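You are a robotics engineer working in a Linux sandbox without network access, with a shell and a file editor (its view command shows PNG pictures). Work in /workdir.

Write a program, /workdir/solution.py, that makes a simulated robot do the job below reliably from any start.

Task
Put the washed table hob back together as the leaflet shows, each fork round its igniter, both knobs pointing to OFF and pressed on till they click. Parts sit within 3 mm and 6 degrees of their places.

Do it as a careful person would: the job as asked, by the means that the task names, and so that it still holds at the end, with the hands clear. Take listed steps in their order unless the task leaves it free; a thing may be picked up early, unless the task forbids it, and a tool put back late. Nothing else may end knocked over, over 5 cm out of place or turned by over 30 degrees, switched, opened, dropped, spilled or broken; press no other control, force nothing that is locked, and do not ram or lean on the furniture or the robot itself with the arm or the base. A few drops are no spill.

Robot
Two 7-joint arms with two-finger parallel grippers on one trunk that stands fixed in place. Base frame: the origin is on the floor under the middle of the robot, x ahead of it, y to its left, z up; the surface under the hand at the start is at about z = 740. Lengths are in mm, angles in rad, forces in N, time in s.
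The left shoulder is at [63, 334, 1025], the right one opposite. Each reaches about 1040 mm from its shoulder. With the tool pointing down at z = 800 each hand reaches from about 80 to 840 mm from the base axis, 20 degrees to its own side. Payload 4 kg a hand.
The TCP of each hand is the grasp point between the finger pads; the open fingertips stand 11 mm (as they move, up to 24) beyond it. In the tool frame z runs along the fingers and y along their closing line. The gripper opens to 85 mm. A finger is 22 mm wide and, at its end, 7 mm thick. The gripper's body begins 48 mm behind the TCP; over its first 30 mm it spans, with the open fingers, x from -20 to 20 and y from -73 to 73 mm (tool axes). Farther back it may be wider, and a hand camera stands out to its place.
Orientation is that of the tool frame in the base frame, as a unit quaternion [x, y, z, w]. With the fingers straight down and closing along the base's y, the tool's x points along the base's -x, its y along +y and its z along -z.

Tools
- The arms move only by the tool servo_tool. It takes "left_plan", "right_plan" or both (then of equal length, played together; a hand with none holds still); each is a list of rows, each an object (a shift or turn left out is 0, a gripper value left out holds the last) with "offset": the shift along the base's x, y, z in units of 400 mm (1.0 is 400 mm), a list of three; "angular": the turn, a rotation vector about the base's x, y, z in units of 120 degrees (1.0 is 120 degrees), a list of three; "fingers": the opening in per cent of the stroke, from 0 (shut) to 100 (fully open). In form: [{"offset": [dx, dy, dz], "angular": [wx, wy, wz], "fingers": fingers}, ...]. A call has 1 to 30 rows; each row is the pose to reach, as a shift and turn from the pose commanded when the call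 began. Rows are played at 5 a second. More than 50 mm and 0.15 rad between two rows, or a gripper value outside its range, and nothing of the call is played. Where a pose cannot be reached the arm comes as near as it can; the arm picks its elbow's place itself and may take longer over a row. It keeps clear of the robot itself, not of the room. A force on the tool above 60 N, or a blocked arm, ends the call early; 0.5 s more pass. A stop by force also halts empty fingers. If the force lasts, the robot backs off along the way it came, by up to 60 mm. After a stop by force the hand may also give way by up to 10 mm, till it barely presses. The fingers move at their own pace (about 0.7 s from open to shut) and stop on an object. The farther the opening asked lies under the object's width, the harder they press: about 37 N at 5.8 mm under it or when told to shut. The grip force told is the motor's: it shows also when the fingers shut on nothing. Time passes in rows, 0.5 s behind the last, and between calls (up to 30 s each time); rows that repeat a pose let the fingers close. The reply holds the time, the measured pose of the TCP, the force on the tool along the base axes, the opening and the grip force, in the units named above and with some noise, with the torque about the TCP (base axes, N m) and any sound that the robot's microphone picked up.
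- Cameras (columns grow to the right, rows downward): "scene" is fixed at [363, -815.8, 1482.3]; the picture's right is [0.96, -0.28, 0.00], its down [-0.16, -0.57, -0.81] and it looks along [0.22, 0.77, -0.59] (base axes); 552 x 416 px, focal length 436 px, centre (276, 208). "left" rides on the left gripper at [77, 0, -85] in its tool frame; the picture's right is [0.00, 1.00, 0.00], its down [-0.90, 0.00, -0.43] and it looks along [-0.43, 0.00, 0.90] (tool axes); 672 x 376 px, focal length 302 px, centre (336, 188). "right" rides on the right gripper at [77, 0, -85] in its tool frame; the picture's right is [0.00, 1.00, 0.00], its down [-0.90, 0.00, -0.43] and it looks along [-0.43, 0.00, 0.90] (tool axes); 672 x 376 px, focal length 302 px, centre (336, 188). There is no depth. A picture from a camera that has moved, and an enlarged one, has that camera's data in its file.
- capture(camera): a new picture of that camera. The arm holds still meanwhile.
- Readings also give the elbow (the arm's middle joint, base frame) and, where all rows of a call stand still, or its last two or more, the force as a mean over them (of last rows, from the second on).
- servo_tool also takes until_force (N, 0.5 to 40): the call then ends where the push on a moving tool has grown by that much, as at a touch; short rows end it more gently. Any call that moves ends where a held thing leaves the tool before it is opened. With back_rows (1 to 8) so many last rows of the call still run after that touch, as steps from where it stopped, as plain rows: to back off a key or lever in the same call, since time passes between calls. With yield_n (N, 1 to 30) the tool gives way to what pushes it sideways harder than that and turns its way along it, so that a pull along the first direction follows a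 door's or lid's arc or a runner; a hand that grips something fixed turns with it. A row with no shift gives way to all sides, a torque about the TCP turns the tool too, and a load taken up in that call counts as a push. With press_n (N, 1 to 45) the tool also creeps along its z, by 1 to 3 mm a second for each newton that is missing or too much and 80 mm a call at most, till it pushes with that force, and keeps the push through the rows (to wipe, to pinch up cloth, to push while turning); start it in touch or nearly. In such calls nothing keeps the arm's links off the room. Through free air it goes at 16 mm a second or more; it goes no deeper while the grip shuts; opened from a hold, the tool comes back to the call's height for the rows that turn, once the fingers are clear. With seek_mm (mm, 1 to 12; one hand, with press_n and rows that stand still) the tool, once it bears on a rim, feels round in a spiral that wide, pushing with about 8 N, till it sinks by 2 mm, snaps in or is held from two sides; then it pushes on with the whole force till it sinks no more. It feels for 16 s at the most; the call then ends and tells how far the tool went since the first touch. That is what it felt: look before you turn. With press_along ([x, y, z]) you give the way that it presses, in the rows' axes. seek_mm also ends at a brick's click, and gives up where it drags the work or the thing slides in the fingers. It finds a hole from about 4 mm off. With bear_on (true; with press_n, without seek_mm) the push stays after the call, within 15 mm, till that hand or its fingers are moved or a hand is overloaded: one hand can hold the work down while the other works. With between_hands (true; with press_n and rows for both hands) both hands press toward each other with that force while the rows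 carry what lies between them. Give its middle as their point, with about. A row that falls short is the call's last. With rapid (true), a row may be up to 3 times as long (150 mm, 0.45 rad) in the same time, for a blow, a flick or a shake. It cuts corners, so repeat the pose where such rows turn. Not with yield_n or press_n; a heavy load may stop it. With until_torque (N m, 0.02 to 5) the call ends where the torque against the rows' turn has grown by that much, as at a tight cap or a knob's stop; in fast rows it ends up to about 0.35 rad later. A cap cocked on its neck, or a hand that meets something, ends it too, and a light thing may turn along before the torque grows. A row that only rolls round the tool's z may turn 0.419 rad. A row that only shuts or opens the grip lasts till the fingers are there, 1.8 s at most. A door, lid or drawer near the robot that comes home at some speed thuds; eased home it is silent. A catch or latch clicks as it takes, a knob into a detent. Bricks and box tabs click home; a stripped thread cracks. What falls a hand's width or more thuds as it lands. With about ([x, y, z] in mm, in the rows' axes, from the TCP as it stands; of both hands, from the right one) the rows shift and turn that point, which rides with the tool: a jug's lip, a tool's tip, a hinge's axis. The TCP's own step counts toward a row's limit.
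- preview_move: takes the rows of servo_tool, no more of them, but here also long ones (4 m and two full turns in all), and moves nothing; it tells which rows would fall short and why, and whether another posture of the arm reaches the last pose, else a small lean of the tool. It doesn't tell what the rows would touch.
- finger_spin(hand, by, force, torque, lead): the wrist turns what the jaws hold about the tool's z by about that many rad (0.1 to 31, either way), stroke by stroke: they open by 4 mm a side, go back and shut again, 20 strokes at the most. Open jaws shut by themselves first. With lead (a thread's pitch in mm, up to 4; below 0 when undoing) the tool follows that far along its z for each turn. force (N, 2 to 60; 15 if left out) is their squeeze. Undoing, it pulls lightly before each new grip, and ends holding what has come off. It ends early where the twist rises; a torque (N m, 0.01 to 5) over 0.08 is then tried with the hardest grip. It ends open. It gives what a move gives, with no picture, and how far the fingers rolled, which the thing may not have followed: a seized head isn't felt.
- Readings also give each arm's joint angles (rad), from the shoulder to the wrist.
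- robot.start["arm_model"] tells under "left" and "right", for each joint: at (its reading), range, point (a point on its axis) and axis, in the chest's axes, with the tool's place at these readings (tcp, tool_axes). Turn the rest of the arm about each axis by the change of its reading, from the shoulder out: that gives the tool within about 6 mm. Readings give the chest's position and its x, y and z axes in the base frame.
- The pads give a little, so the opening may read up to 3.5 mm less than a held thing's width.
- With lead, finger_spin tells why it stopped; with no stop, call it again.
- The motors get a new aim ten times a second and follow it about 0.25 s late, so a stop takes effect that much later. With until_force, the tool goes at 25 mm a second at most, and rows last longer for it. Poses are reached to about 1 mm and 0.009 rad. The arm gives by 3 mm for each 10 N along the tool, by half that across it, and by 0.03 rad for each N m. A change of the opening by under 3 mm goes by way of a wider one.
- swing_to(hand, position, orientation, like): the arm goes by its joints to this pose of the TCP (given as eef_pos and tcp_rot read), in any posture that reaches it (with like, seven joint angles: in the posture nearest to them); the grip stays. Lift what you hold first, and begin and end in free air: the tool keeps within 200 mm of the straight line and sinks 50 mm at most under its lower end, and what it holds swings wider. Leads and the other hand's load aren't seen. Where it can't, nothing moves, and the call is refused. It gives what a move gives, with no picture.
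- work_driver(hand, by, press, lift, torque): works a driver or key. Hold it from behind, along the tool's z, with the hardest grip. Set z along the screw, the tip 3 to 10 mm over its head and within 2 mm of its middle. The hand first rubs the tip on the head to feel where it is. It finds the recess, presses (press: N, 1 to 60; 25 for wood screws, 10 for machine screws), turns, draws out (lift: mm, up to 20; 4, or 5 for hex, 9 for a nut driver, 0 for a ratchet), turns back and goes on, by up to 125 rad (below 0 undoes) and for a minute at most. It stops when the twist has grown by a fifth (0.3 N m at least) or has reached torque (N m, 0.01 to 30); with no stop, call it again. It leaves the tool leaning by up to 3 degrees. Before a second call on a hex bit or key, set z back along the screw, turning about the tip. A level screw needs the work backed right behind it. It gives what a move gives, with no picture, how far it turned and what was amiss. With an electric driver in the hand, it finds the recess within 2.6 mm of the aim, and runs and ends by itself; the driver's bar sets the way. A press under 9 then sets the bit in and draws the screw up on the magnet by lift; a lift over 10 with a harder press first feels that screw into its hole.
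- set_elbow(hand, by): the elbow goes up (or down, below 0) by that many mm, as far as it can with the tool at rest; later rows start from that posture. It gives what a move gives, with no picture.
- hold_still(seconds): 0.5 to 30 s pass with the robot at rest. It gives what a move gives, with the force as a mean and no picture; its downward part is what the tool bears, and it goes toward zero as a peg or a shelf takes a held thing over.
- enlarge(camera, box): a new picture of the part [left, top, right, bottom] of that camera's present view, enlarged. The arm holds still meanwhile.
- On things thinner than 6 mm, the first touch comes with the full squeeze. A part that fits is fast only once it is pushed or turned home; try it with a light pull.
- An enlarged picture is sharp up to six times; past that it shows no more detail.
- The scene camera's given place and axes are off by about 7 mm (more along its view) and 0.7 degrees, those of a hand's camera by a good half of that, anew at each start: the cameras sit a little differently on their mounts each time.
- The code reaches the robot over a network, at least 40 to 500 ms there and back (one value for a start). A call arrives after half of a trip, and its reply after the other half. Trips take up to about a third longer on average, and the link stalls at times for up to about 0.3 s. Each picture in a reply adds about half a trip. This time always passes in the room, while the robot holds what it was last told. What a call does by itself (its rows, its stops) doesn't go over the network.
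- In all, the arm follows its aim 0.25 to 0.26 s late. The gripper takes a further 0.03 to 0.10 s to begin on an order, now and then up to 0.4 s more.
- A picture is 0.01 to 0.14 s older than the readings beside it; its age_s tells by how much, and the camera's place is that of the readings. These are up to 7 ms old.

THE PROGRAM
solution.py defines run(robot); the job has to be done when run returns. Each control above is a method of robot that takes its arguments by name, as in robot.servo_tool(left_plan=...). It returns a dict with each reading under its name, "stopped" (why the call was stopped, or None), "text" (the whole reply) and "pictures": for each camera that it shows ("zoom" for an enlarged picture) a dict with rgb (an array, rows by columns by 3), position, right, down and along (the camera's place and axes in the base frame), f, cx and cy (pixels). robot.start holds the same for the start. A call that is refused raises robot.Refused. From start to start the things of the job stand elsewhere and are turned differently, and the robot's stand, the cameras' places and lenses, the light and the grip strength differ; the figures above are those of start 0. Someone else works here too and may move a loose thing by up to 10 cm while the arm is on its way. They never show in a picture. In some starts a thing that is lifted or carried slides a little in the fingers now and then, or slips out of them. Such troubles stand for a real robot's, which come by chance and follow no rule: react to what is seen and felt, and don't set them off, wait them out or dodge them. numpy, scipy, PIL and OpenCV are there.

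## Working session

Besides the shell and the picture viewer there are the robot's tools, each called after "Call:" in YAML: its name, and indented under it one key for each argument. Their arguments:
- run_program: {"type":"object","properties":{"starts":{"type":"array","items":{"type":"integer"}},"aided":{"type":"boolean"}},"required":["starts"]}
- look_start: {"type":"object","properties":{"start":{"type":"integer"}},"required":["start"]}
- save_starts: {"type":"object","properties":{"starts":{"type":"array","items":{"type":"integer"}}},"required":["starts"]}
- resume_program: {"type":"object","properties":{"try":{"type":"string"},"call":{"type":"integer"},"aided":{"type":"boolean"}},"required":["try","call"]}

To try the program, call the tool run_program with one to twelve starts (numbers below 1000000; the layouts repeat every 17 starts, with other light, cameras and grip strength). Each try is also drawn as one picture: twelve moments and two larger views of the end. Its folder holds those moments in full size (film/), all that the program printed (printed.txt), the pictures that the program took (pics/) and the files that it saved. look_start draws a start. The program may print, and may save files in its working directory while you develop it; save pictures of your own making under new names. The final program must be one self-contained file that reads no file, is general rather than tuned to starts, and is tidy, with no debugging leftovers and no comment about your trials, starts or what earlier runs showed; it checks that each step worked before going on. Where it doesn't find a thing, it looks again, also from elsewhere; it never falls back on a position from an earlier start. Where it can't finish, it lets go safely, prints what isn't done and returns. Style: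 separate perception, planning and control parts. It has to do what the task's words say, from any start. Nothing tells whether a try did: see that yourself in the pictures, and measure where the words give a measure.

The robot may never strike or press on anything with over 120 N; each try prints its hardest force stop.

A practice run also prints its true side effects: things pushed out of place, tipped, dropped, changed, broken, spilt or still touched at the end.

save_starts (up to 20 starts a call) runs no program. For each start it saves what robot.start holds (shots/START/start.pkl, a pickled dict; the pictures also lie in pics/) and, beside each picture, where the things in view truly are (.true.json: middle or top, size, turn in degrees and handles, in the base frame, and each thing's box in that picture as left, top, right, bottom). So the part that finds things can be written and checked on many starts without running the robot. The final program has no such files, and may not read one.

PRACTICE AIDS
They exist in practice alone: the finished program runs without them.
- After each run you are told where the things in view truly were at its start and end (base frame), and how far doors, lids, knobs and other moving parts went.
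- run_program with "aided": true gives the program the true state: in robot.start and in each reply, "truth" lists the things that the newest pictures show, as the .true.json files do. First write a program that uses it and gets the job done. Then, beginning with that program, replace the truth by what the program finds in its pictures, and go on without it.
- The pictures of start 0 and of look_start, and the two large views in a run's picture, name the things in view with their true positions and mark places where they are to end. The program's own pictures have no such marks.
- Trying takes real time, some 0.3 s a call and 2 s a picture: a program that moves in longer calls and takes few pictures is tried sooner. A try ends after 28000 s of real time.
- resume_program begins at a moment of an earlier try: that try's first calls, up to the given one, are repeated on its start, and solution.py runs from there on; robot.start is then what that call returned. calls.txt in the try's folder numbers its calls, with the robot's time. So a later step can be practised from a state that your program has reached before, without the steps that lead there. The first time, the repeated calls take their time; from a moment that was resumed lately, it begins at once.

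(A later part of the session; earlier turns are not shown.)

```bash
cd /workdir && ls -la && ls src && wc -l src/* && cat build.sh && cat src/a_head.py src/b_models.py
```

```text
total 324
drwxr-xr-x  9 agent agent  4096 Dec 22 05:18 .
drwxr-xr-x 22 root  root   4096 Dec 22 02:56 ..
-rw-r--r--  1 agent agent  2585 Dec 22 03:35 base.py
-rw-r--r--  1 agent agent   158 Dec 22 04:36 build.sh
-rw-r--r--  1 agent agent  1703 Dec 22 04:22 cal.py
drwxr-xr-x  2 agent agent  4096 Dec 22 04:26 data
-rw-r--r--  1 agent agent  4433 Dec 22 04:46 dev_tail.py
-rw-r--r--  1 agent agent  3910 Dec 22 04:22 dims.py
-rw-r--r--  1 agent agent   848 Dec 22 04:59 er.py
-rw-r--r--  1 agent agent   827 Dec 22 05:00 er2.py
-rw-r--r--  1 agent agent  1178 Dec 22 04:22 ev.py
-rw-r--r--  1 agent agent  1049 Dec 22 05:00 fe.py
-rw-r--r--  1 agent agent  1751 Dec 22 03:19 geo.py
-rw-r--r--  1 agent agent  2309 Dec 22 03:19 geo2.py
-rw-r--r--  1 agent agent  1804 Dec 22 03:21 geo3.py
-rw-r--r--  1 agent agent   552 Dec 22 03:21 geo4.py
-rw-r--r--  1 agent agent   146 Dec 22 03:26 head.py
-rw-r--r--  1 agent agent  1620 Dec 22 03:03 kin.py
-rw-r--r--  1 agent agent   627 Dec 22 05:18 lg.py
-rw-r--r--  1 agent agent   885 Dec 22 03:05 mont.py
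-rw-r--r--  1 agent agent   709 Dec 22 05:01 mt.py
-rw-r--r--  1 agent agent  1069 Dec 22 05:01 mt2.py
drwxr-xr-x  2 agent agent  4096 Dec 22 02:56 pics
drwxr-xr-x 30 agent agent  4096 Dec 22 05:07 runs
-rw-r--r--  1 agent agent   379 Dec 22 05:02 sf.py
drwxr-xr-x 19 agent agent  4096 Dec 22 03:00 shots
-rw-r--r--  1 agent agent  1534 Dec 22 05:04 sl.py
-rw-r--r--  1 agent agent 62297 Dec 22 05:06 sol.py
-rw-r--r--  1 agent agent 65147 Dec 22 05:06 solution.py
drwxr-xr-x  2 agent agent  4096 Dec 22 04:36 src
drwxr-xr-x  3 agent agent  4096 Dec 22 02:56 start0
-rw-r--r--  1 agent agent   270 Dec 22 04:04 sv.py
-rw-r--r--  1 agent agent   765 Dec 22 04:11 t1.py
-rw-r--r--  1 agent agent  1579 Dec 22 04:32 t10.py
-rw-r--r--  1 agent agent   668 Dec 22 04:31 t11.py
-rw-r--r--  1 agent agent   461 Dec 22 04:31 t12.py
-rw-r--r--  1 agent agent  1099 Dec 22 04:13 t2.py
-rw-r--r--  1 agent agent  1799 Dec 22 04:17 t3.py
-rw-r--r--  1 agent agent   659 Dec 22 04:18 t4.py
-rw-r--r--  1 agent agent   587 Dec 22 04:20 t5.py
-rw-r--r--  1 agent agent   921 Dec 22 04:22 t6.py
-rw-r--r--  1 agent agent  1524 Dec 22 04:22 t7.py
-rw-r--r--  1 agent agent   621 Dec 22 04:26 t8.py
-rw-r--r--  1 agent agent   607 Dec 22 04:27 t9.py
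-rw-r--r--  1 agent agent  1465 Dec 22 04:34 tp.py
-rw-r--r--  1 agent agent   850 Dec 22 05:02 tr.py
-rw-r--r--  1 agent agent  1242 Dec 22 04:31 tv.py
drwxr-xr-x  2 agent agent  4096 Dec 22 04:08 v
-rw-r--r--  1 agent agent  2850 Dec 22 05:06 x1.py
-rw-r--r--  1 agent agent   407 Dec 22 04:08 zv.py
a_head.py
b_models.py
c_perception.py
d_planning.py
e_control.py
f_job.py
   79 src/a_head.py
  142 src/b_models.py
  390 src/c_perception.py
  233 src/d_planning.py
  107 src/e_control.py
  295 src/f_job.py
 1246 total
cd /workdir; cat src/[a-z]_*.py > sol.py
if [ "$1" = dev ]; then cat sol.py dev_tail.py > solution.py; fi
if [ "$1" = final ]; then cp sol.py solution.py; fi
"""Puts the washed table hob back together in the order of its leaflet.

Lengths are in mm and angles in degrees. A pose is a 4x4 matrix in the base frame.
"""
import itertools
from dataclasses import dataclass

import cv2
import numpy as np
from scipy import ndimage
from scipy.optimize import least_squares
from scipy.spatial.transform import Rotation

TABLE_Z = 740.0
WORK_AREA = np.array([(220.0, -560.0), (1040.0, 840.0)])


# ======================================================================================
# Geometry
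# ======================================================================================

def pose(position=(0, 0, 0), yaw=0.0, rotation=None):
    matrix = np.eye(4)
    matrix[:3, :3] = Rotation.from_euler('z', yaw, degrees=True).as_matrix() if rotation is None else rotation
    matrix[:3, 3] = position
    return matrix


def inverse(matrix):
    return pose(-matrix[:3, 3] @ matrix[:3, :3], rotation=matrix[:3, :3].T)


def transform(matrix, points):
    return np.asarray(points, float) @ matrix[:3, :3].T + matrix[:3, 3]


def nudged(matrix, step, axes=np.eye(3)):
    """The pose shifted by step[:3] and turned about its origin by step[3:], both in the given axes."""
    turn = Rotation.from_rotvec(axes @ step[3:], degrees=True).as_matrix()
    return pose(matrix[:3, 3] + axes @ step[:3], rotation=turn @ matrix[:3, :3])


def motion(start, goal):
    """The step by which `nudged` turns the one pose into the other."""
    return np.r_[(goal - start)[:3, 3], Rotation.from_matrix(goal[:3, :3] @ start[:3, :3].T).as_rotvec(degrees=True)]


def gap(first, second):
    """By how many mm and degrees two poses differ."""
    return np.linalg.norm(motion(first, second).reshape(2, 3), axis=1)


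def straight(start, goal, step):
    """Evenly spaced poses after the start, up to the goal."""
    count = 1 + int(max(gap(start, goal) / (step, 8.2)))
    return [nudged(start, motion(start, goal) * (index + 1) / count) for index in range(count)]


def wrap(angle, period=360.0):
    return (angle + period / 2) % period - period / 2


def heading(matrix):
    return np.degrees(np.arctan2(matrix[1, 0], matrix[0, 0]))


def tilt(matrix):
    return np.degrees(np.arccos(np.clip(matrix[2, 2], -1, 1)))


def apart(first, second):
    """The level distance between two poses."""
    return np.linalg.norm(first[:2, 3] - second[:2, 3])


def direction(angle):
    return np.array([np.cos(np.radians(angle)), np.sin(np.radians(angle)), 0.0])


# ======================================================================================
# What the things look like. A thing's origin is the middle of its underside, and its x axis
# points along its fork, stripe or prong. The hob's points from the spindles to the burners.
# ======================================================================================

STRIPE, STRAIGHT, ROUND, FAR_HALF, NEAR_HALF = range(5)


def circle(radius, z, x=0.0, y=0.0, sort=ROUND):
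    """Edge samples: rows of position, tangent and sort.

    Some circles show clearly on one half only. A stripe's edge is lighter on its left.
    """
    angle = np.linspace(0, 2 * np.pi, int(np.clip(2 * radius, 16, 90)), endpoint=False)
    cos, sin, one = np.cos(angle), np.sin(angle), np.ones_like(angle)
    return np.c_[x + radius * cos, y + radius * sin, z * one, -sin, cos, 0 * one, sort * one]


def line(start, end, count, yaw=0.0, sort=STRAIGHT):
    start, end = transform(pose(yaw=yaw), [start, end])
    tangent = (end - start) / np.linalg.norm(end - start)
    share = (np.arange(count)[:, None] + 0.5) / count
    return np.c_[start + share * (end - start), np.tile(tangent, (count, 1)), np.full(count, sort)]


def rails(x0, x1, offsets, z, count, yaw=0.0):
    """Pairs of edges along x, at these offsets to either side."""
    return [line((x0, side * y, z), (x1, side * y, z), count, yaw) for y in offsets for side in (-1, 1)]


def tube(inner, outer, z0, z1, x=0.0, y=0.0):
    return 'tube', pose((x, y, 0)), (inner, outer, z0, z1)


def block(x0, x1, y0, y1, z0, z1, yaw=0.0):
    return 'block', pose(yaw=yaw), (x0, x1, y0, y1, z0, z1)


@dataclass(eq=False)
class Shape:
    name: str
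    kind: str
    radius: float           # of the round body
    height: float
    period: float           # the turn after which the outline repeats, 0 for a round one
    marks: tuple            # (radii, height) of the circles by which it is first spotted
    solids: list
    edges: np.ndarray

    def __post_init__(self):
        self.edges = np.vstack(self.edges)


def pan_shape():
    return Shape('drip pan', 'pan', 77.5, 10, 0, ((43.2, 77.5), 5),
                 [tube(43.2, 69, 0, 2), tube(74, 77, 5, 9.7)],
                 [circle(43.1, 2.7), circle(69, 2), circle(77, 9.7)])


def head_shape(size, radius):
    boss, bore = radius - 9.5, radius - 15
    fork = [block(radius - 1, 40, y, y + 2.5, 10, 14) for y in (-6.5, 4)]
    return Shape(size + ' burner head', 'head', radius, 23, 360, ((radius, bore), 20),
                 [tube(bore, boss, 0, 21.5), tube(bore, boss - 1.5, 21.5, 23), tube(bore, radius - 0.4, 9, 19)] + fork,
                 [circle(radius - 0.4, 19), circle(bore, 23), circle(boss, 19), circle(boss - 1.5, 23)]
                 + rails(radius + 1, 40, (4, 6.3), 14, 7))


def ring_shape(size, radius):
    inner, outer, teeth = radius - 8.6, radius - 0.3, int(radius) - 5
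    edges = [circle(outer, 0), circle(inner, 0), circle(outer - 0.2, 11), circle(inner + 1, 11)]
    for yaw in np.arange(teeth) * 360 / teeth:
        edges += rails(inner + 2, radius - 1, (1.5,), 11, 2, yaw)
    return Shape(size + ' flame ring', 'ring', radius, 11, 360 / teeth, ((radius, inner), 4),
                 [tube(inner, outer, 0, 4), tube(inner + 1, outer - 0.2, 4, 11)], edges)


def cover_shape(size, radius):
    return Shape(size + ' flame cover', 'cover', radius, 14, 0, ((radius,), 10),
                 [tube(0, radius - 9.5, 0, 6), tube(0, radius, 6, 12.5), tube(0, radius - 1.5, 12.5, 14)],
                 [circle(radius, 12.5, sort=FAR_HALF), circle(radius - 1.5, 14, sort=NEAR_HALF)])


def support_shape():
    solids, edges = [tube(79.3, 87, 0, 5.5)], [circle(radius, z) for radius in (79.3, 87) for z in (0, 5.5)]
    for yaw in range(0, 360, 90):
        solids += [block(36, 86, -3.3, 3.3, 51.5, 59.3, yaw), block(80, 86, -3.3, 3.3, 0, 59.3, yaw)]
        edges += rails(37, 85, (3.3,), 59.3, 8, yaw) + rails(37, 79, (3.3,), 51.5, 7, yaw)
    return Shape('pan support', 'support', 87, 60, 90, ((80, 87), 4), solids, edges)


def knob_shape():
    stripe = [(17, 1.6, 28.3), (3, 1.6, 28.3), (3, -1.6, 28.3), (17, -1.6, 28.3)]
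    return Shape('hob knob', 'knob', 18, 28, 360, ((18,), 8),
                 [tube(0, 18, 0, 12.5), block(-17, 17, -5.5, 5.5, 12.5, 28)],
                 [circle(18, 12.5), circle(18, 0)] + rails(-16, 16, (5.5,), 28, 12) + [line((x, -4.5, 28), (x, 4.5, 28), 4) for x in (-17, 17)]
                 + [line(*ends, count, sort=STRIPE) for ends, count in zip(zip(stripe, stripe[1:]), (16, 3, 16))])


def burner_shape(size, radius):
    """The dark disc on the hob with its cup and igniter."""
    inner, outer = radius - 8.7, radius - 4.1
    return Shape(size + ' burner', 'fixture', 41, 30, 0, ((41,), 3),
                 [tube(0, 41, 0, 4), tube(inner, outer, 4, 15.2), tube(0, 2.5, 4, 30, x=-35)],
                 [circle(41, 0), circle(41, 4), circle(inner, 15.2), circle(outer, 15.7)])


def spindle_shape():
    """A knob's spindle with the tick that marks OFF."""
    return Shape('spindle', 'fixture', 3, 14, 0, ((3,), 14), [tube(0, 3, 0, 14)],
                 [circle(3, 0), circle(3, 14)] + rails(20.3, 25, (0.6,), 0, 5))


def hob_shape():
    edges = rails(-140, 85, (199,), 48.5, 20) + [line((x, -190, 48.5), (x, 190, 48.5), 30) for x in (-150, 95)]
    return Shape('table hob', 'fixture', 250, HOB_TOP, 360, ((), 0), [block(-150, 95, -199, 199, 0, 48.5)], edges)


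HOB_TOP = 50.0
BURNER_RADIUS = {'large': 29.0, 'small': 23.0}
BURNER_AT = {'large': pose((0, 102, HOB_TOP)), 'small': pose((0, -102, HOB_TOP))}
SPINDLE_AT = {'large': pose((-120, 40, HOB_TOP)), 'small': pose((-120, -40, HOB_TOP))}
HOB, SPINDLE, PAN, SUPPORT, KNOB = hob_shape(), spindle_shape(), pan_shape(), support_shape(), knob_shape()
BURNERS = {size: burner_shape(size, radius) for size, radius in BURNER_RADIUS.items()}
HEADS = {size: head_shape(size, radius) for size, radius in BURNER_RADIUS.items()}
RINGS = {size: ring_shape(size, radius) for size, radius in BURNER_RADIUS.items()}
COVERS = {size: cover_shape(size, radius + 1) for size, radius in BURNER_RADIUS.items()}
PART_SHAPES = [PAN, *HEADS.values(), *RINGS.values(), *COVERS.values(), SUPPORT, KNOB]


@dataclass(eq=False)
class Thing:
    shape: Shape
    place: np.ndarray = None    # None while it is not known
    fixed: bool = False         # part of the hob, or seated on it


def fingertip_reach(width):
    """How far the fingertips stand beyond the TCP at this opening."""
    return np.interp(width, [0, 20, 34, 46, 58, 70, 85], [24.1, 24, 23.2, 21.6, 19.3, 16, 11])
```

```bash
cd /workdir && cat src/c_perception.py
```

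```text
# ======================================================================================
# Perception: edge models fitted to the pictures of the hand cameras
# ======================================================================================

CAMERA_MOUNT = pose((76.85, 0, -85), rotation=Rotation.from_euler('xz', [-25.5, 90], degrees=True).as_matrix())


def camera_pose(picture):
    left, _, right = np.linalg.svd(np.array([picture['right'], picture['down'], picture['along']]).T)
    return pose(picture['position'], rotation=left @ right)


def edge_fields(rgb):
    """Two complex images: twice the direction across the edges (of size 1 on a clear one), and the rise in light."""
    image = np.log(cv2.GaussianBlur(rgb, (0, 0), 1.0) + 25)
    dx, dy = (cv2.Sobel(image, cv2.CV_32F, *order, scale=1 / 8) for order in ((1, 0), (0, 1)))
    xx, yy, xy = (dx * dx).sum(2), (dy * dy).sum(2), (dx * dy).sum(2)
    return (xx - yy + 2j * xy) / (xx + yy + 0.07 ** 2), dx.sum(2) + 1j * dy.sum(2)


def sample(image, pixels):
    """The image's values at pixel positions, given as an array of two or three axes."""
    grid = np.float32(pixels - 0.5).reshape(-1, pixels.shape[-2], 2)
    values = cv2.remap(image, grid, None, cv2.INTER_LINEAR, borderMode=cv2.BORDER_REPLICATE)
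    return values.reshape(pixels.shape[:-1] + image.shape[2:])


def hidden_by(shape, place, points, eye):
    """Which of the points the shape hides from the eye."""
    hidden = np.zeros(len(points), bool)
    for kind, frame, size in shape.solids:
        local = inverse(place @ frame)
        start = transform(local, points)
        ray = transform(local, eye) - start
        ray = ray / np.linalg.norm(ray, axis=1, keepdims=True) + 1e-9
        bounds = np.reshape(size[2:] if kind == 'tube' else size, (-1, 2)) + (0.15, -0.15)
        axes = slice(3 - len(bounds), 3)
        cuts = (bounds.T[:, None] - start[:, axes]) / ray[:, axes]
        enter, leave = np.maximum(cuts.min(0).max(1), 0), cuts.max(0).min(1)
        hit = enter < leave
        if kind == 'tube':
            nearest = np.clip(-(start * ray)[:, :2].sum(1) / (ray[:, :2] ** 2).sum(1), enter, leave)
            radii = [np.hypot(*(start + along[:, None] * ray)[:, :2].T) for along in (nearest, enter, leave)]
            hit &= (radii[0] < size[1] - 0.15) & (np.maximum(radii[1], radii[2]) > size[0] + 0.15)
        hidden |= hit
    return hidden


@dataclass
class Outline:
    points: np.ndarray
    pixels: np.ndarray
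    normals: np.ndarray
    stripe: np.ndarray
    cover: float            # the share of the unhidden edges that is in view


class View:
    """A picture of a hand camera. `correction` is the camera's true pose in its stated frame."""

    def __init__(self, picture, tool, width, correction):
        self.stated, self.tool, self.width = tool @ CAMERA_MOUNT, tool, width
        self.focal, self.centre = picture['f'], np.array([picture['cx'], picture['cy']])
        self.rgb = np.float32(picture['rgb'])
        self.smooth = cv2.GaussianBlur(self.rgb, (0, 0), 0.7)
        self.field, self.rise = edge_fields(self.rgb)
        self.correct(correction)

    def correct(self, correction):
        self.camera = self.stated @ correction
        self.eye, self.from_base = self.camera[:3, 3], inverse(self.camera)
        self.open = np.zeros(self.rgb.shape[:2], np.uint8)
        self.open[2:-2, 2:-2] = 1
        for outline in self.finger_outlines():
            cv2.fillConvexPoly(self.open, cv2.convexHull(np.int32(self.project(transform(self.tool, outline)))), 0)

    def finger_outlines(self):
        tip, half = fingertip_reach(self.width), self.width / 2
        sections = [(tip, 11.5, half - 1, half + 8), (tip - 30, 12, half - 1, half + 15),
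                    (tip - 48, 15, half - 5, half + 30), (-55, 21, half / 3, 66 + half / 6)]
        for side, pair in itertools.product((-1, 1), zip(sections, sections[1:])):
            yield [(x, side * y, z) for z, wide, *span in pair for x in (-wide, wide) for y in span]

    def project(self, points):
        local = transform(self.from_base, points)
        return self.centre + self.focal * local[..., :2] / np.maximum(local[..., 2:], 1.0)

    def on_level(self, pixel, z):
        """The point at height z that a pixel shows."""
        ray = self.camera[:3, :3] @ np.r_[(pixel - self.centre) / self.focal, 1]
        return self.eye + ray * (z - self.eye[2]) / ray[2]

    def index(self, pixels):
        return tuple(np.int32(np.clip(pixels[..., 1 - axis], 0, size - 1)) for axis, size in enumerate(self.open.shape))

    def shows(self, pixels):
        """Which pixels lie in the picture and beside the fingers."""
        return self.open[self.index(pixels)] > 0

    def colours(self, points):
        pixels = self.project(points)
        return sample(self.smooth, pixels)[self.shows(pixels)]

    def trace(self, points, tangents, sorts, cover=1.0):
        pixels = self.project(points)
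        along = self.project(points + 0.1 * tangents) - pixels
        normals = along[:, ::-1] * (1, -1) / (np.linalg.norm(along, axis=1, keepdims=True) + 1e-9)
        return Outline(points, pixels, normals, sorts == STRIPE, cover)

    def outline(self, shape, place, others=(), edges=None):
        """The shape's edges as far as they show, with the other things in front of it."""
        edges = shape.edges if edges is None else edges
        points, sorts = transform(place, edges[:, :3]), edges[:, 6]
        sight = transform(inverse(place), self.eye) - edges[:, :3]
        near = (sight[:, 0] * edges[:, 4] - sight[:, 1] * edges[:, 3]) / np.linalg.norm(sight, axis=1) > 0.15
        facing = ~hidden_by(shape, place, points, self.eye) & (sorts != np.where(near, FAR_HALF, NEAR_HALF))
        keep = facing & self.shows(self.project(points))
        for other in others:
            if apart(place, other.place) < shape.radius + other.shape.radius + 80:
                keep &= ~hidden_by(other.shape, other.place, points, self.eye)
        return self.trace(points[keep], edges[keep, 3:6] @ place[:3, :3].T, sorts[keep], keep.sum() / max(facing.sum(), 1))

    def agreement(self, outline, shifts=0.0):
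        """How well the picture's edges run along the outline's, from -1 to 1 for each of its points."""
        index = self.index(outline.pixels + shifts)
        across = outline.normals[:, 0] - 1j * outline.normals[:, 1]
        merit = (self.field[index] * across ** 2).real * self.open[index]
        if outline.stripe.any():
            merit[outline.stripe & ((self.rise[index] * across).real < 0)] = -0.3
        return merit

    def nearest_edges(self, outline, reach):
        """For each point, the distance along its normal to the best edge nearby, and that edge's weight."""
        steps = np.arange(-reach - 1, reach + 1.01, 0.5)
        profile = sample(self.smooth, outline.pixels[:, None] + steps[:, None] * outline.normals[:, None])
        change = profile[:, 2:] - profile[:, :-2]
        slope = np.linalg.norm(change, axis=2) * ~(outline.stripe[:, None] & (change.sum(2) < 0))
        before, middle, after = slope[:, :-2], slope[:, 1:-1], slope[:, 2:]
        merit = np.sqrt(middle) * ((middle >= before) & (middle > after)) * np.exp(-(steps[2:-2] / reach) ** 2)
        best = np.arange(len(profile)), merit.argmax(1)
        bend = np.minimum(before[best] - 2 * middle[best] + after[best], -1e-6)
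        distance = steps[2:-2][best[1]] + 0.5 * np.clip((before[best] - after[best]) / (2 * bend), -1, 1)
        return distance, np.maximum(self.agreement(outline, distance[:, None] * outline.normals), 0) * (merit[best] > 0)


@dataclass(eq=False)
class Sighting:
    shape: Shape
    place: np.ndarray
    score: float            # the share of the outline in view that the picture confirms
    cover: float            # the share of the outline that is in view
    view: View


LYING = (30, 30, 0, 0, 0, 20)


def refine(view, shape, place, freedom=LYING, axes=np.eye(3), others=(), reaches=(3, 2.5, 2, 1.5, 1.5)):
    """Pulls the shape's edges onto the picture's. `freedom` is how far each of the six motions may plausibly go."""
    scale = np.array(freedom, float) * ((1, 1, 1) + (np.pi / 180,) * 3)
    moved = np.zeros(6)
    for reach in (*reaches, None):
        outline = view.outline(shape, place, others)
        points, pixels, normals = outline.points, outline.pixels, outline.normals
        if len(points) < 12:
            return Sighting(shape, place, 0.0, outline.cover, view)
        distance, weight = view.nearest_edges(outline, reach or 1.5)
        if reach is None:
            return Sighting(shape, place, np.mean(weight * np.exp(-distance ** 2 / 2)), outline.cover, view)
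        motions = [np.broadcast_to(axis, points.shape) for axis in axes.T]
        motions += [np.cross(axis, points - place[:3, 3]) for axis in axes.T]
        slopes = np.array([((view.project(points + 1e-3 * m) - pixels) * normals).sum(1) for m in motions]).T * 1e3 * scale
        step = np.zeros(6)
        for spread in (reach, reach / 2, reach / 3):
            weighted = slopes.T * weight / (1 + ((distance - slopes @ step) / spread) ** 2) ** 2
            step = np.linalg.solve(weighted @ slopes + np.eye(6), weighted @ distance - moved)
        moved += step
        place = nudged(place, step * freedom, axes)


def slide(view, shape, place, reach, others=(), edges=None):
    """Shifts the shape across the view, by up to `reach` mm, to where its edges agree best."""
    edges = shape.edges if edges is None else edges
    outline = view.outline(shape, place, others, edges[::1 + len(edges) // 250])
    if len(outline.points) < 12:
        return 0.0, place
    middle = outline.points.mean(0)
    pixel_size = transform(view.from_base, middle)[2] / view.focal
    span = int(reach / pixel_size) + 1
    shifts = np.mgrid[-span:span + 1, -span:span + 1].reshape(2, -1).T
    merit = view.agreement(outline, shifts[:, None]).mean(1)
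    shift = view.on_level(view.project(middle) + shifts[merit.argmax()], middle[2]) - middle
    return merit.max(), pose(shift) @ place


def headings(view, shape, place):
    """The three turns of the shape about its axis at which its straight edges agree best."""
    edges = shape.edges[shape.edges[:, 6] < ROUND]
    turns = [place @ pose(yaw=yaw) for yaw in np.arange(0, shape.period, 4.0)]
    outline = view.trace(np.vstack([transform(turn, edges[:, :3]) for turn in turns]),
                         np.vstack([edges[:, 3:6] @ turn[:3, :3].T for turn in turns]), np.tile(edges[:, 6], len(turns)))
    merits = view.agreement(outline).reshape(len(turns), -1).sum(1)
    peaks = merits >= ndimage.maximum_filter1d(merits, 1 + len(turns) // 20, mode='wrap')
    return [turns[index] for index in np.argsort(-merits) if peaks[index]][:3]


def fit_lying(view, shape, place, reach, others=(), turned=True):
    """Fits a level thing whose height is known. With `turned`, its heading is searched for too."""
    starts = [place]
    if turned and shape.period:
        place = slide(view, shape, place, reach, others, shape.edges[shape.edges[:, 6] >= ROUND])[1]
        starts, reach = headings(view, shape, place), 4
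    fits = [refine(view, shape, slide(view, shape, start, reach, others)[1], others=others) for start in starts]
    return max(fits, key=lambda fit: fit.score)


class TopView:
    """A view's edges laid out flat on the level z, over the part of the working area that it shows."""
    STEP = 1.5

    def __init__(self, view, z):
        coarse = np.mgrid[WORK_AREA[0][0]:WORK_AREA[1][0]:15, WORK_AREA[0][1]:WORK_AREA[1][1]:15].reshape(2, -1).T
        coarse = np.vstack([coarse[self.shown_at(view, coarse, z)], np.clip(view.eye[:2], *WORK_AREA)])
        self.corner = coarse.min(0) - 15
        cells = self.corner + self.STEP * np.indices(np.int32((np.ptp(coarse, axis=0) + 30) / self.STEP)).transpose(1, 2, 0)
        self.shown = cv2.erode(np.float32(self.shown_at(view, cells, z)), np.ones((3, 3)))
        self.field = edge_fields(sample(view.rgb, view.project(np.insert(cells, 2, z, axis=-1))))[0] * self.shown

    @staticmethod
    def shown_at(view, cells, z):
        steep = np.linalg.norm(cells - view.eye[:2], axis=-1) < 1.5 * (view.eye[2] - z)
        return steep & view.shows(view.project(np.insert(cells, 2, z, axis=-1)))

    def circles(self, radii, count):
        """The middles of the clearest sets of circles with these radii."""
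        span = int(max(radii) / self.STEP) + 2
        rows, columns = np.mgrid[-span:span + 1, -span:span + 1]
        band = sum(np.exp(-(np.hypot(rows, columns) - radius / self.STEP) ** 2) for radius in radii)
        kernel = band * np.exp(2j * np.arctan2(rows, columns))

        def spread(image, weights):
            return cv2.filter2D(np.float32(image), -1, np.float32(weights), borderType=cv2.BORDER_CONSTANT)

        merit = spread(self.field.real, kernel.real) + spread(self.field.imag, kernel.imag)
        merit /= np.maximum(spread(self.shown, band), 0.6 * band.sum())
        peaks = np.argwhere((merit > 0.18) & (merit == cv2.dilate(merit, np.ones((15, 15)))))
        return self.corner + self.STEP * peaks[np.argsort(-merit[tuple(peaks.T)])[:count]]


def looks_like(view, shape, place, table):
    """Whether the top face at this place has the shape's colour, judged against the table's colour."""
    share, z = FACES[shape.kind]
    colours = view.colours(transform(place, circle(share * shape.radius, z)[:, :3]))
    if len(colours) < 5:
        return False
    red, green, blue = np.log((np.median(colours, axis=0) + 8) / (table + 8))
    light, grey = (red + green + blue) / 3, red - blue < -0.15
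    if shape.kind == 'cover':
        face = np.vstack([circle(share * shape.radius, z)[:, :3] for share in (0.2, 0.35, 0.5, 0.65)])
        pixels = view.project(transform(place, face))
        if (np.abs(view.field[view.index(pixels)]) * view.shows(pixels)).mean() > 0.2:
            return False
    if shape.kind == 'ring':
        return green - blue > 0.12 or (light > 0.3 and green - blue > -0.17)
    if shape.kind in ('pan', 'head'):
        return grey and light > -0.8
    return light < -0.7 or (grey and light < 0.4)


FACES = {'pan': (0.72, 2), 'head': (0.82, 19), 'ring': (0.85, 9), 'cover': (0.6, 14), 'support': (0.955, 5), 'knob': (0.7, 12.5)}
CLEAR_SCORE = {'pan': 0.62, 'head': 0.72, 'ring': 0.5, 'cover': 0.88, 'support': 0.75, 'knob': 0.68, 'fixture': 0.75}


def quality(sighting):
    """The score against that of a clear view of this kind of thing."""
    return sighting.score / CLEAR_SCORE[sighting.shape.kind]


def table_colour(view):
    points = np.mgrid[300:600:10, -300:650:10, TABLE_Z:TABLE_Z + 1].reshape(3, -1).T
    return np.median(view.colours(points), axis=0)


def find_parts(view, table, level=TABLE_Z, others=(), shapes=PART_SHAPES):
    """The parts that stand on this level. Where several kinds fit one spot, the best fit counts."""
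    top, sightings = TopView(view, level + 10), []
    for shape in shapes:
        radii, height = shape.marks
        for spot in top.circles(radii, 10):
            place = pose(view.on_level(view.project(np.r_[spot, level + 10]), level + height) - (0, 0, height))
            if looks_like(view, shape, place, table):
                fit = fit_lying(view, shape, place, 5, others)
                if quality(fit) > 0.65 and fit.cover > 0.55 and looks_like(view, shape, fit.place, table):
                    sightings.append(fit)
    sightings.sort(key=lambda fit: -quality(fit))
    return [fit for rank, fit in enumerate(sightings)
            if all(apart(fit.place, better.place) > 25 for better in sightings[:rank])]


def hob_things(place):
    """The hob's body, its burners and its spindles."""
    return ([Thing(HOB, place, True)] + [Thing(BURNERS[size], place @ at, True) for size, at in BURNER_AT.items()]
            + [Thing(SPINDLE, place @ at, True) for at in SPINDLE_AT.values()])


def find_hob(view):
    """The hob's pose, from two dark discs at the right distance and the outline round them; or None."""
    spacing = apart(*BURNER_AT.values())
    whole = Shape('hob with burners', 'fixture', 250, 80, 360, ((), 0), HOB.solids, [HOB.edges] + [
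        BURNERS[size].edges + np.r_[at[:3, 3], 0, 0, 0, 0] for size, at in BURNER_AT.items()])
    fits = []
    for large, small in itertools.permutations(TopView(view, TABLE_Z + HOB_TOP + 3).circles((41,), 6), 2):
        if abs(np.linalg.norm(large - small) - spacing) < 14:
            yaw = np.degrees(np.arctan2(*(large - small)[::-1])) - 90
            place = pose(np.r_[(large + small) / 2, TABLE_Z], yaw)
            body = refine(view, HOB, place, reaches=(8, 6, 4, 3, 2))
            if apart(body.place, place) < 10:
                fits.append((body.score, refine(view, whole, place)))
    score, best = max(fits, key=lambda fit: fit[0], default=(0, None))
    return best.place if score > 0.3 and best.cover > 0.5 else None


def calibrate(views, things):
    """Finds how the camera really sits on its mount from views of things at rest, and their true places."""
    step = np.zeros(6)
    for reach in (14, 5, 3):
        marks = []
        for view, (number, thing) in itertools.product(views, enumerate(things)):
            usable = thing.shape is not HOB and (thing.shape is not SPINDLE or reach < 10)
            if usable and view.outline(thing.shape, thing.place, things[:1]).cover > 0.65:
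                fit = fit_lying(view, thing.shape, thing.place, reach, things[:1], turned=False)
                if quality(fit) > 0.65 and fit.cover > 0.6:
                    point = view.outline(thing.shape, fit.place).points.mean(0)
                    marks.append((inverse(view.stated), number, point - fit.place[:3, 3], view.project(point), view))
        if len(marks) < 12:
            return None

        def misfit(unknowns):
            undo, shifts = inverse(nudged(np.eye(4), unknowns[:6])), unknowns[6:].reshape(-1, 2)
            errors = []
            for to_camera, number, offset, pixel, view in marks:
                local = transform(undo @ to_camera, things[number].place[:3, 3] + offset + np.r_[shifts[number], 0])
                errors.append(view.centre + view.focal * local[:2] / local[2] - pixel)
            return np.r_[np.ravel(errors), unknowns[:6] / (20, 20, 40, 2, 2, 2), unknowns[6:] / 50]

        result = least_squares(misfit, np.r_[step, np.zeros(2 * len(things))], loss='soft_l1', f_scale=0.3)
        step = result.x[:6]
        for thing, shift in zip(things, result.x[6:].reshape(-1, 2)):
            thing.place = pose(np.r_[shift, 0]) @ thing.place
        large, small = things[1].place[:3, 3], things[2].place[:3, 3]
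        hob = pose(np.r_[(large + small)[:2] / 2, TABLE_Z], np.degrees(np.arctan2(*(large - small)[1::-1])) - 90)
        for thing, fresh in zip(things, hob_things(hob)):
            thing.place = fresh.place
        for view in views:
            view.correct(nudged(np.eye(4), step))
    return nudged(np.eye(4), step) if np.median(np.abs(result.fun[:2 * len(marks)])) < 0.5 else None


def best_spots(sightings, count):
    """Groups sightings of one shape by place, and gives the places with the most support."""
    groups = []
    for fit in sorted(sightings, key=lambda fit: -quality(fit) * fit.cover):
        group = next((group for group in groups if apart(group[0].place, fit.place) < 25), None)
        if group is None:
            groups.append([fit])
        else:
            group.append(fit)
    support = [sum(quality(fit) * fit.cover - 0.55 for fit in group) for group in groups]
    return [groups[index][0].place for index in np.argsort(support)[::-1][:count] if support[index] > 0.2]


HELD = (3, 0.5, 4, 1.5, 5, 2)
LOOSE = (5, 5, 4, 4, 4, 10)


def fit_held(view, shape, expected):
    """The pose of the part in the fingers. It may have slid or swung since it was last seen."""
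    axes = view.tool[:3, :3]
    best = refine(view, shape, expected, HELD, axes)
    if quality(best) < 0.85:
        for drop, swing in itertools.product((0, 5, 10), (0, -8, 8, -16, 16)):
            start = view.tool @ pose((0, 0, 15))
            start = nudged(start, np.array([0, 0, 0, 0, swing, 0]), axes) @ inverse(start) @ expected
            start = slide(view, shape, pose((0, 0, -drop)) @ start, 6)[1]
            fit = refine(view, shape, start, HELD, axes)
            if fit.score * min(fit.cover / max(best.cover, 0.01), 1) > best.score + 0.04:
                best = fit
    return best
```

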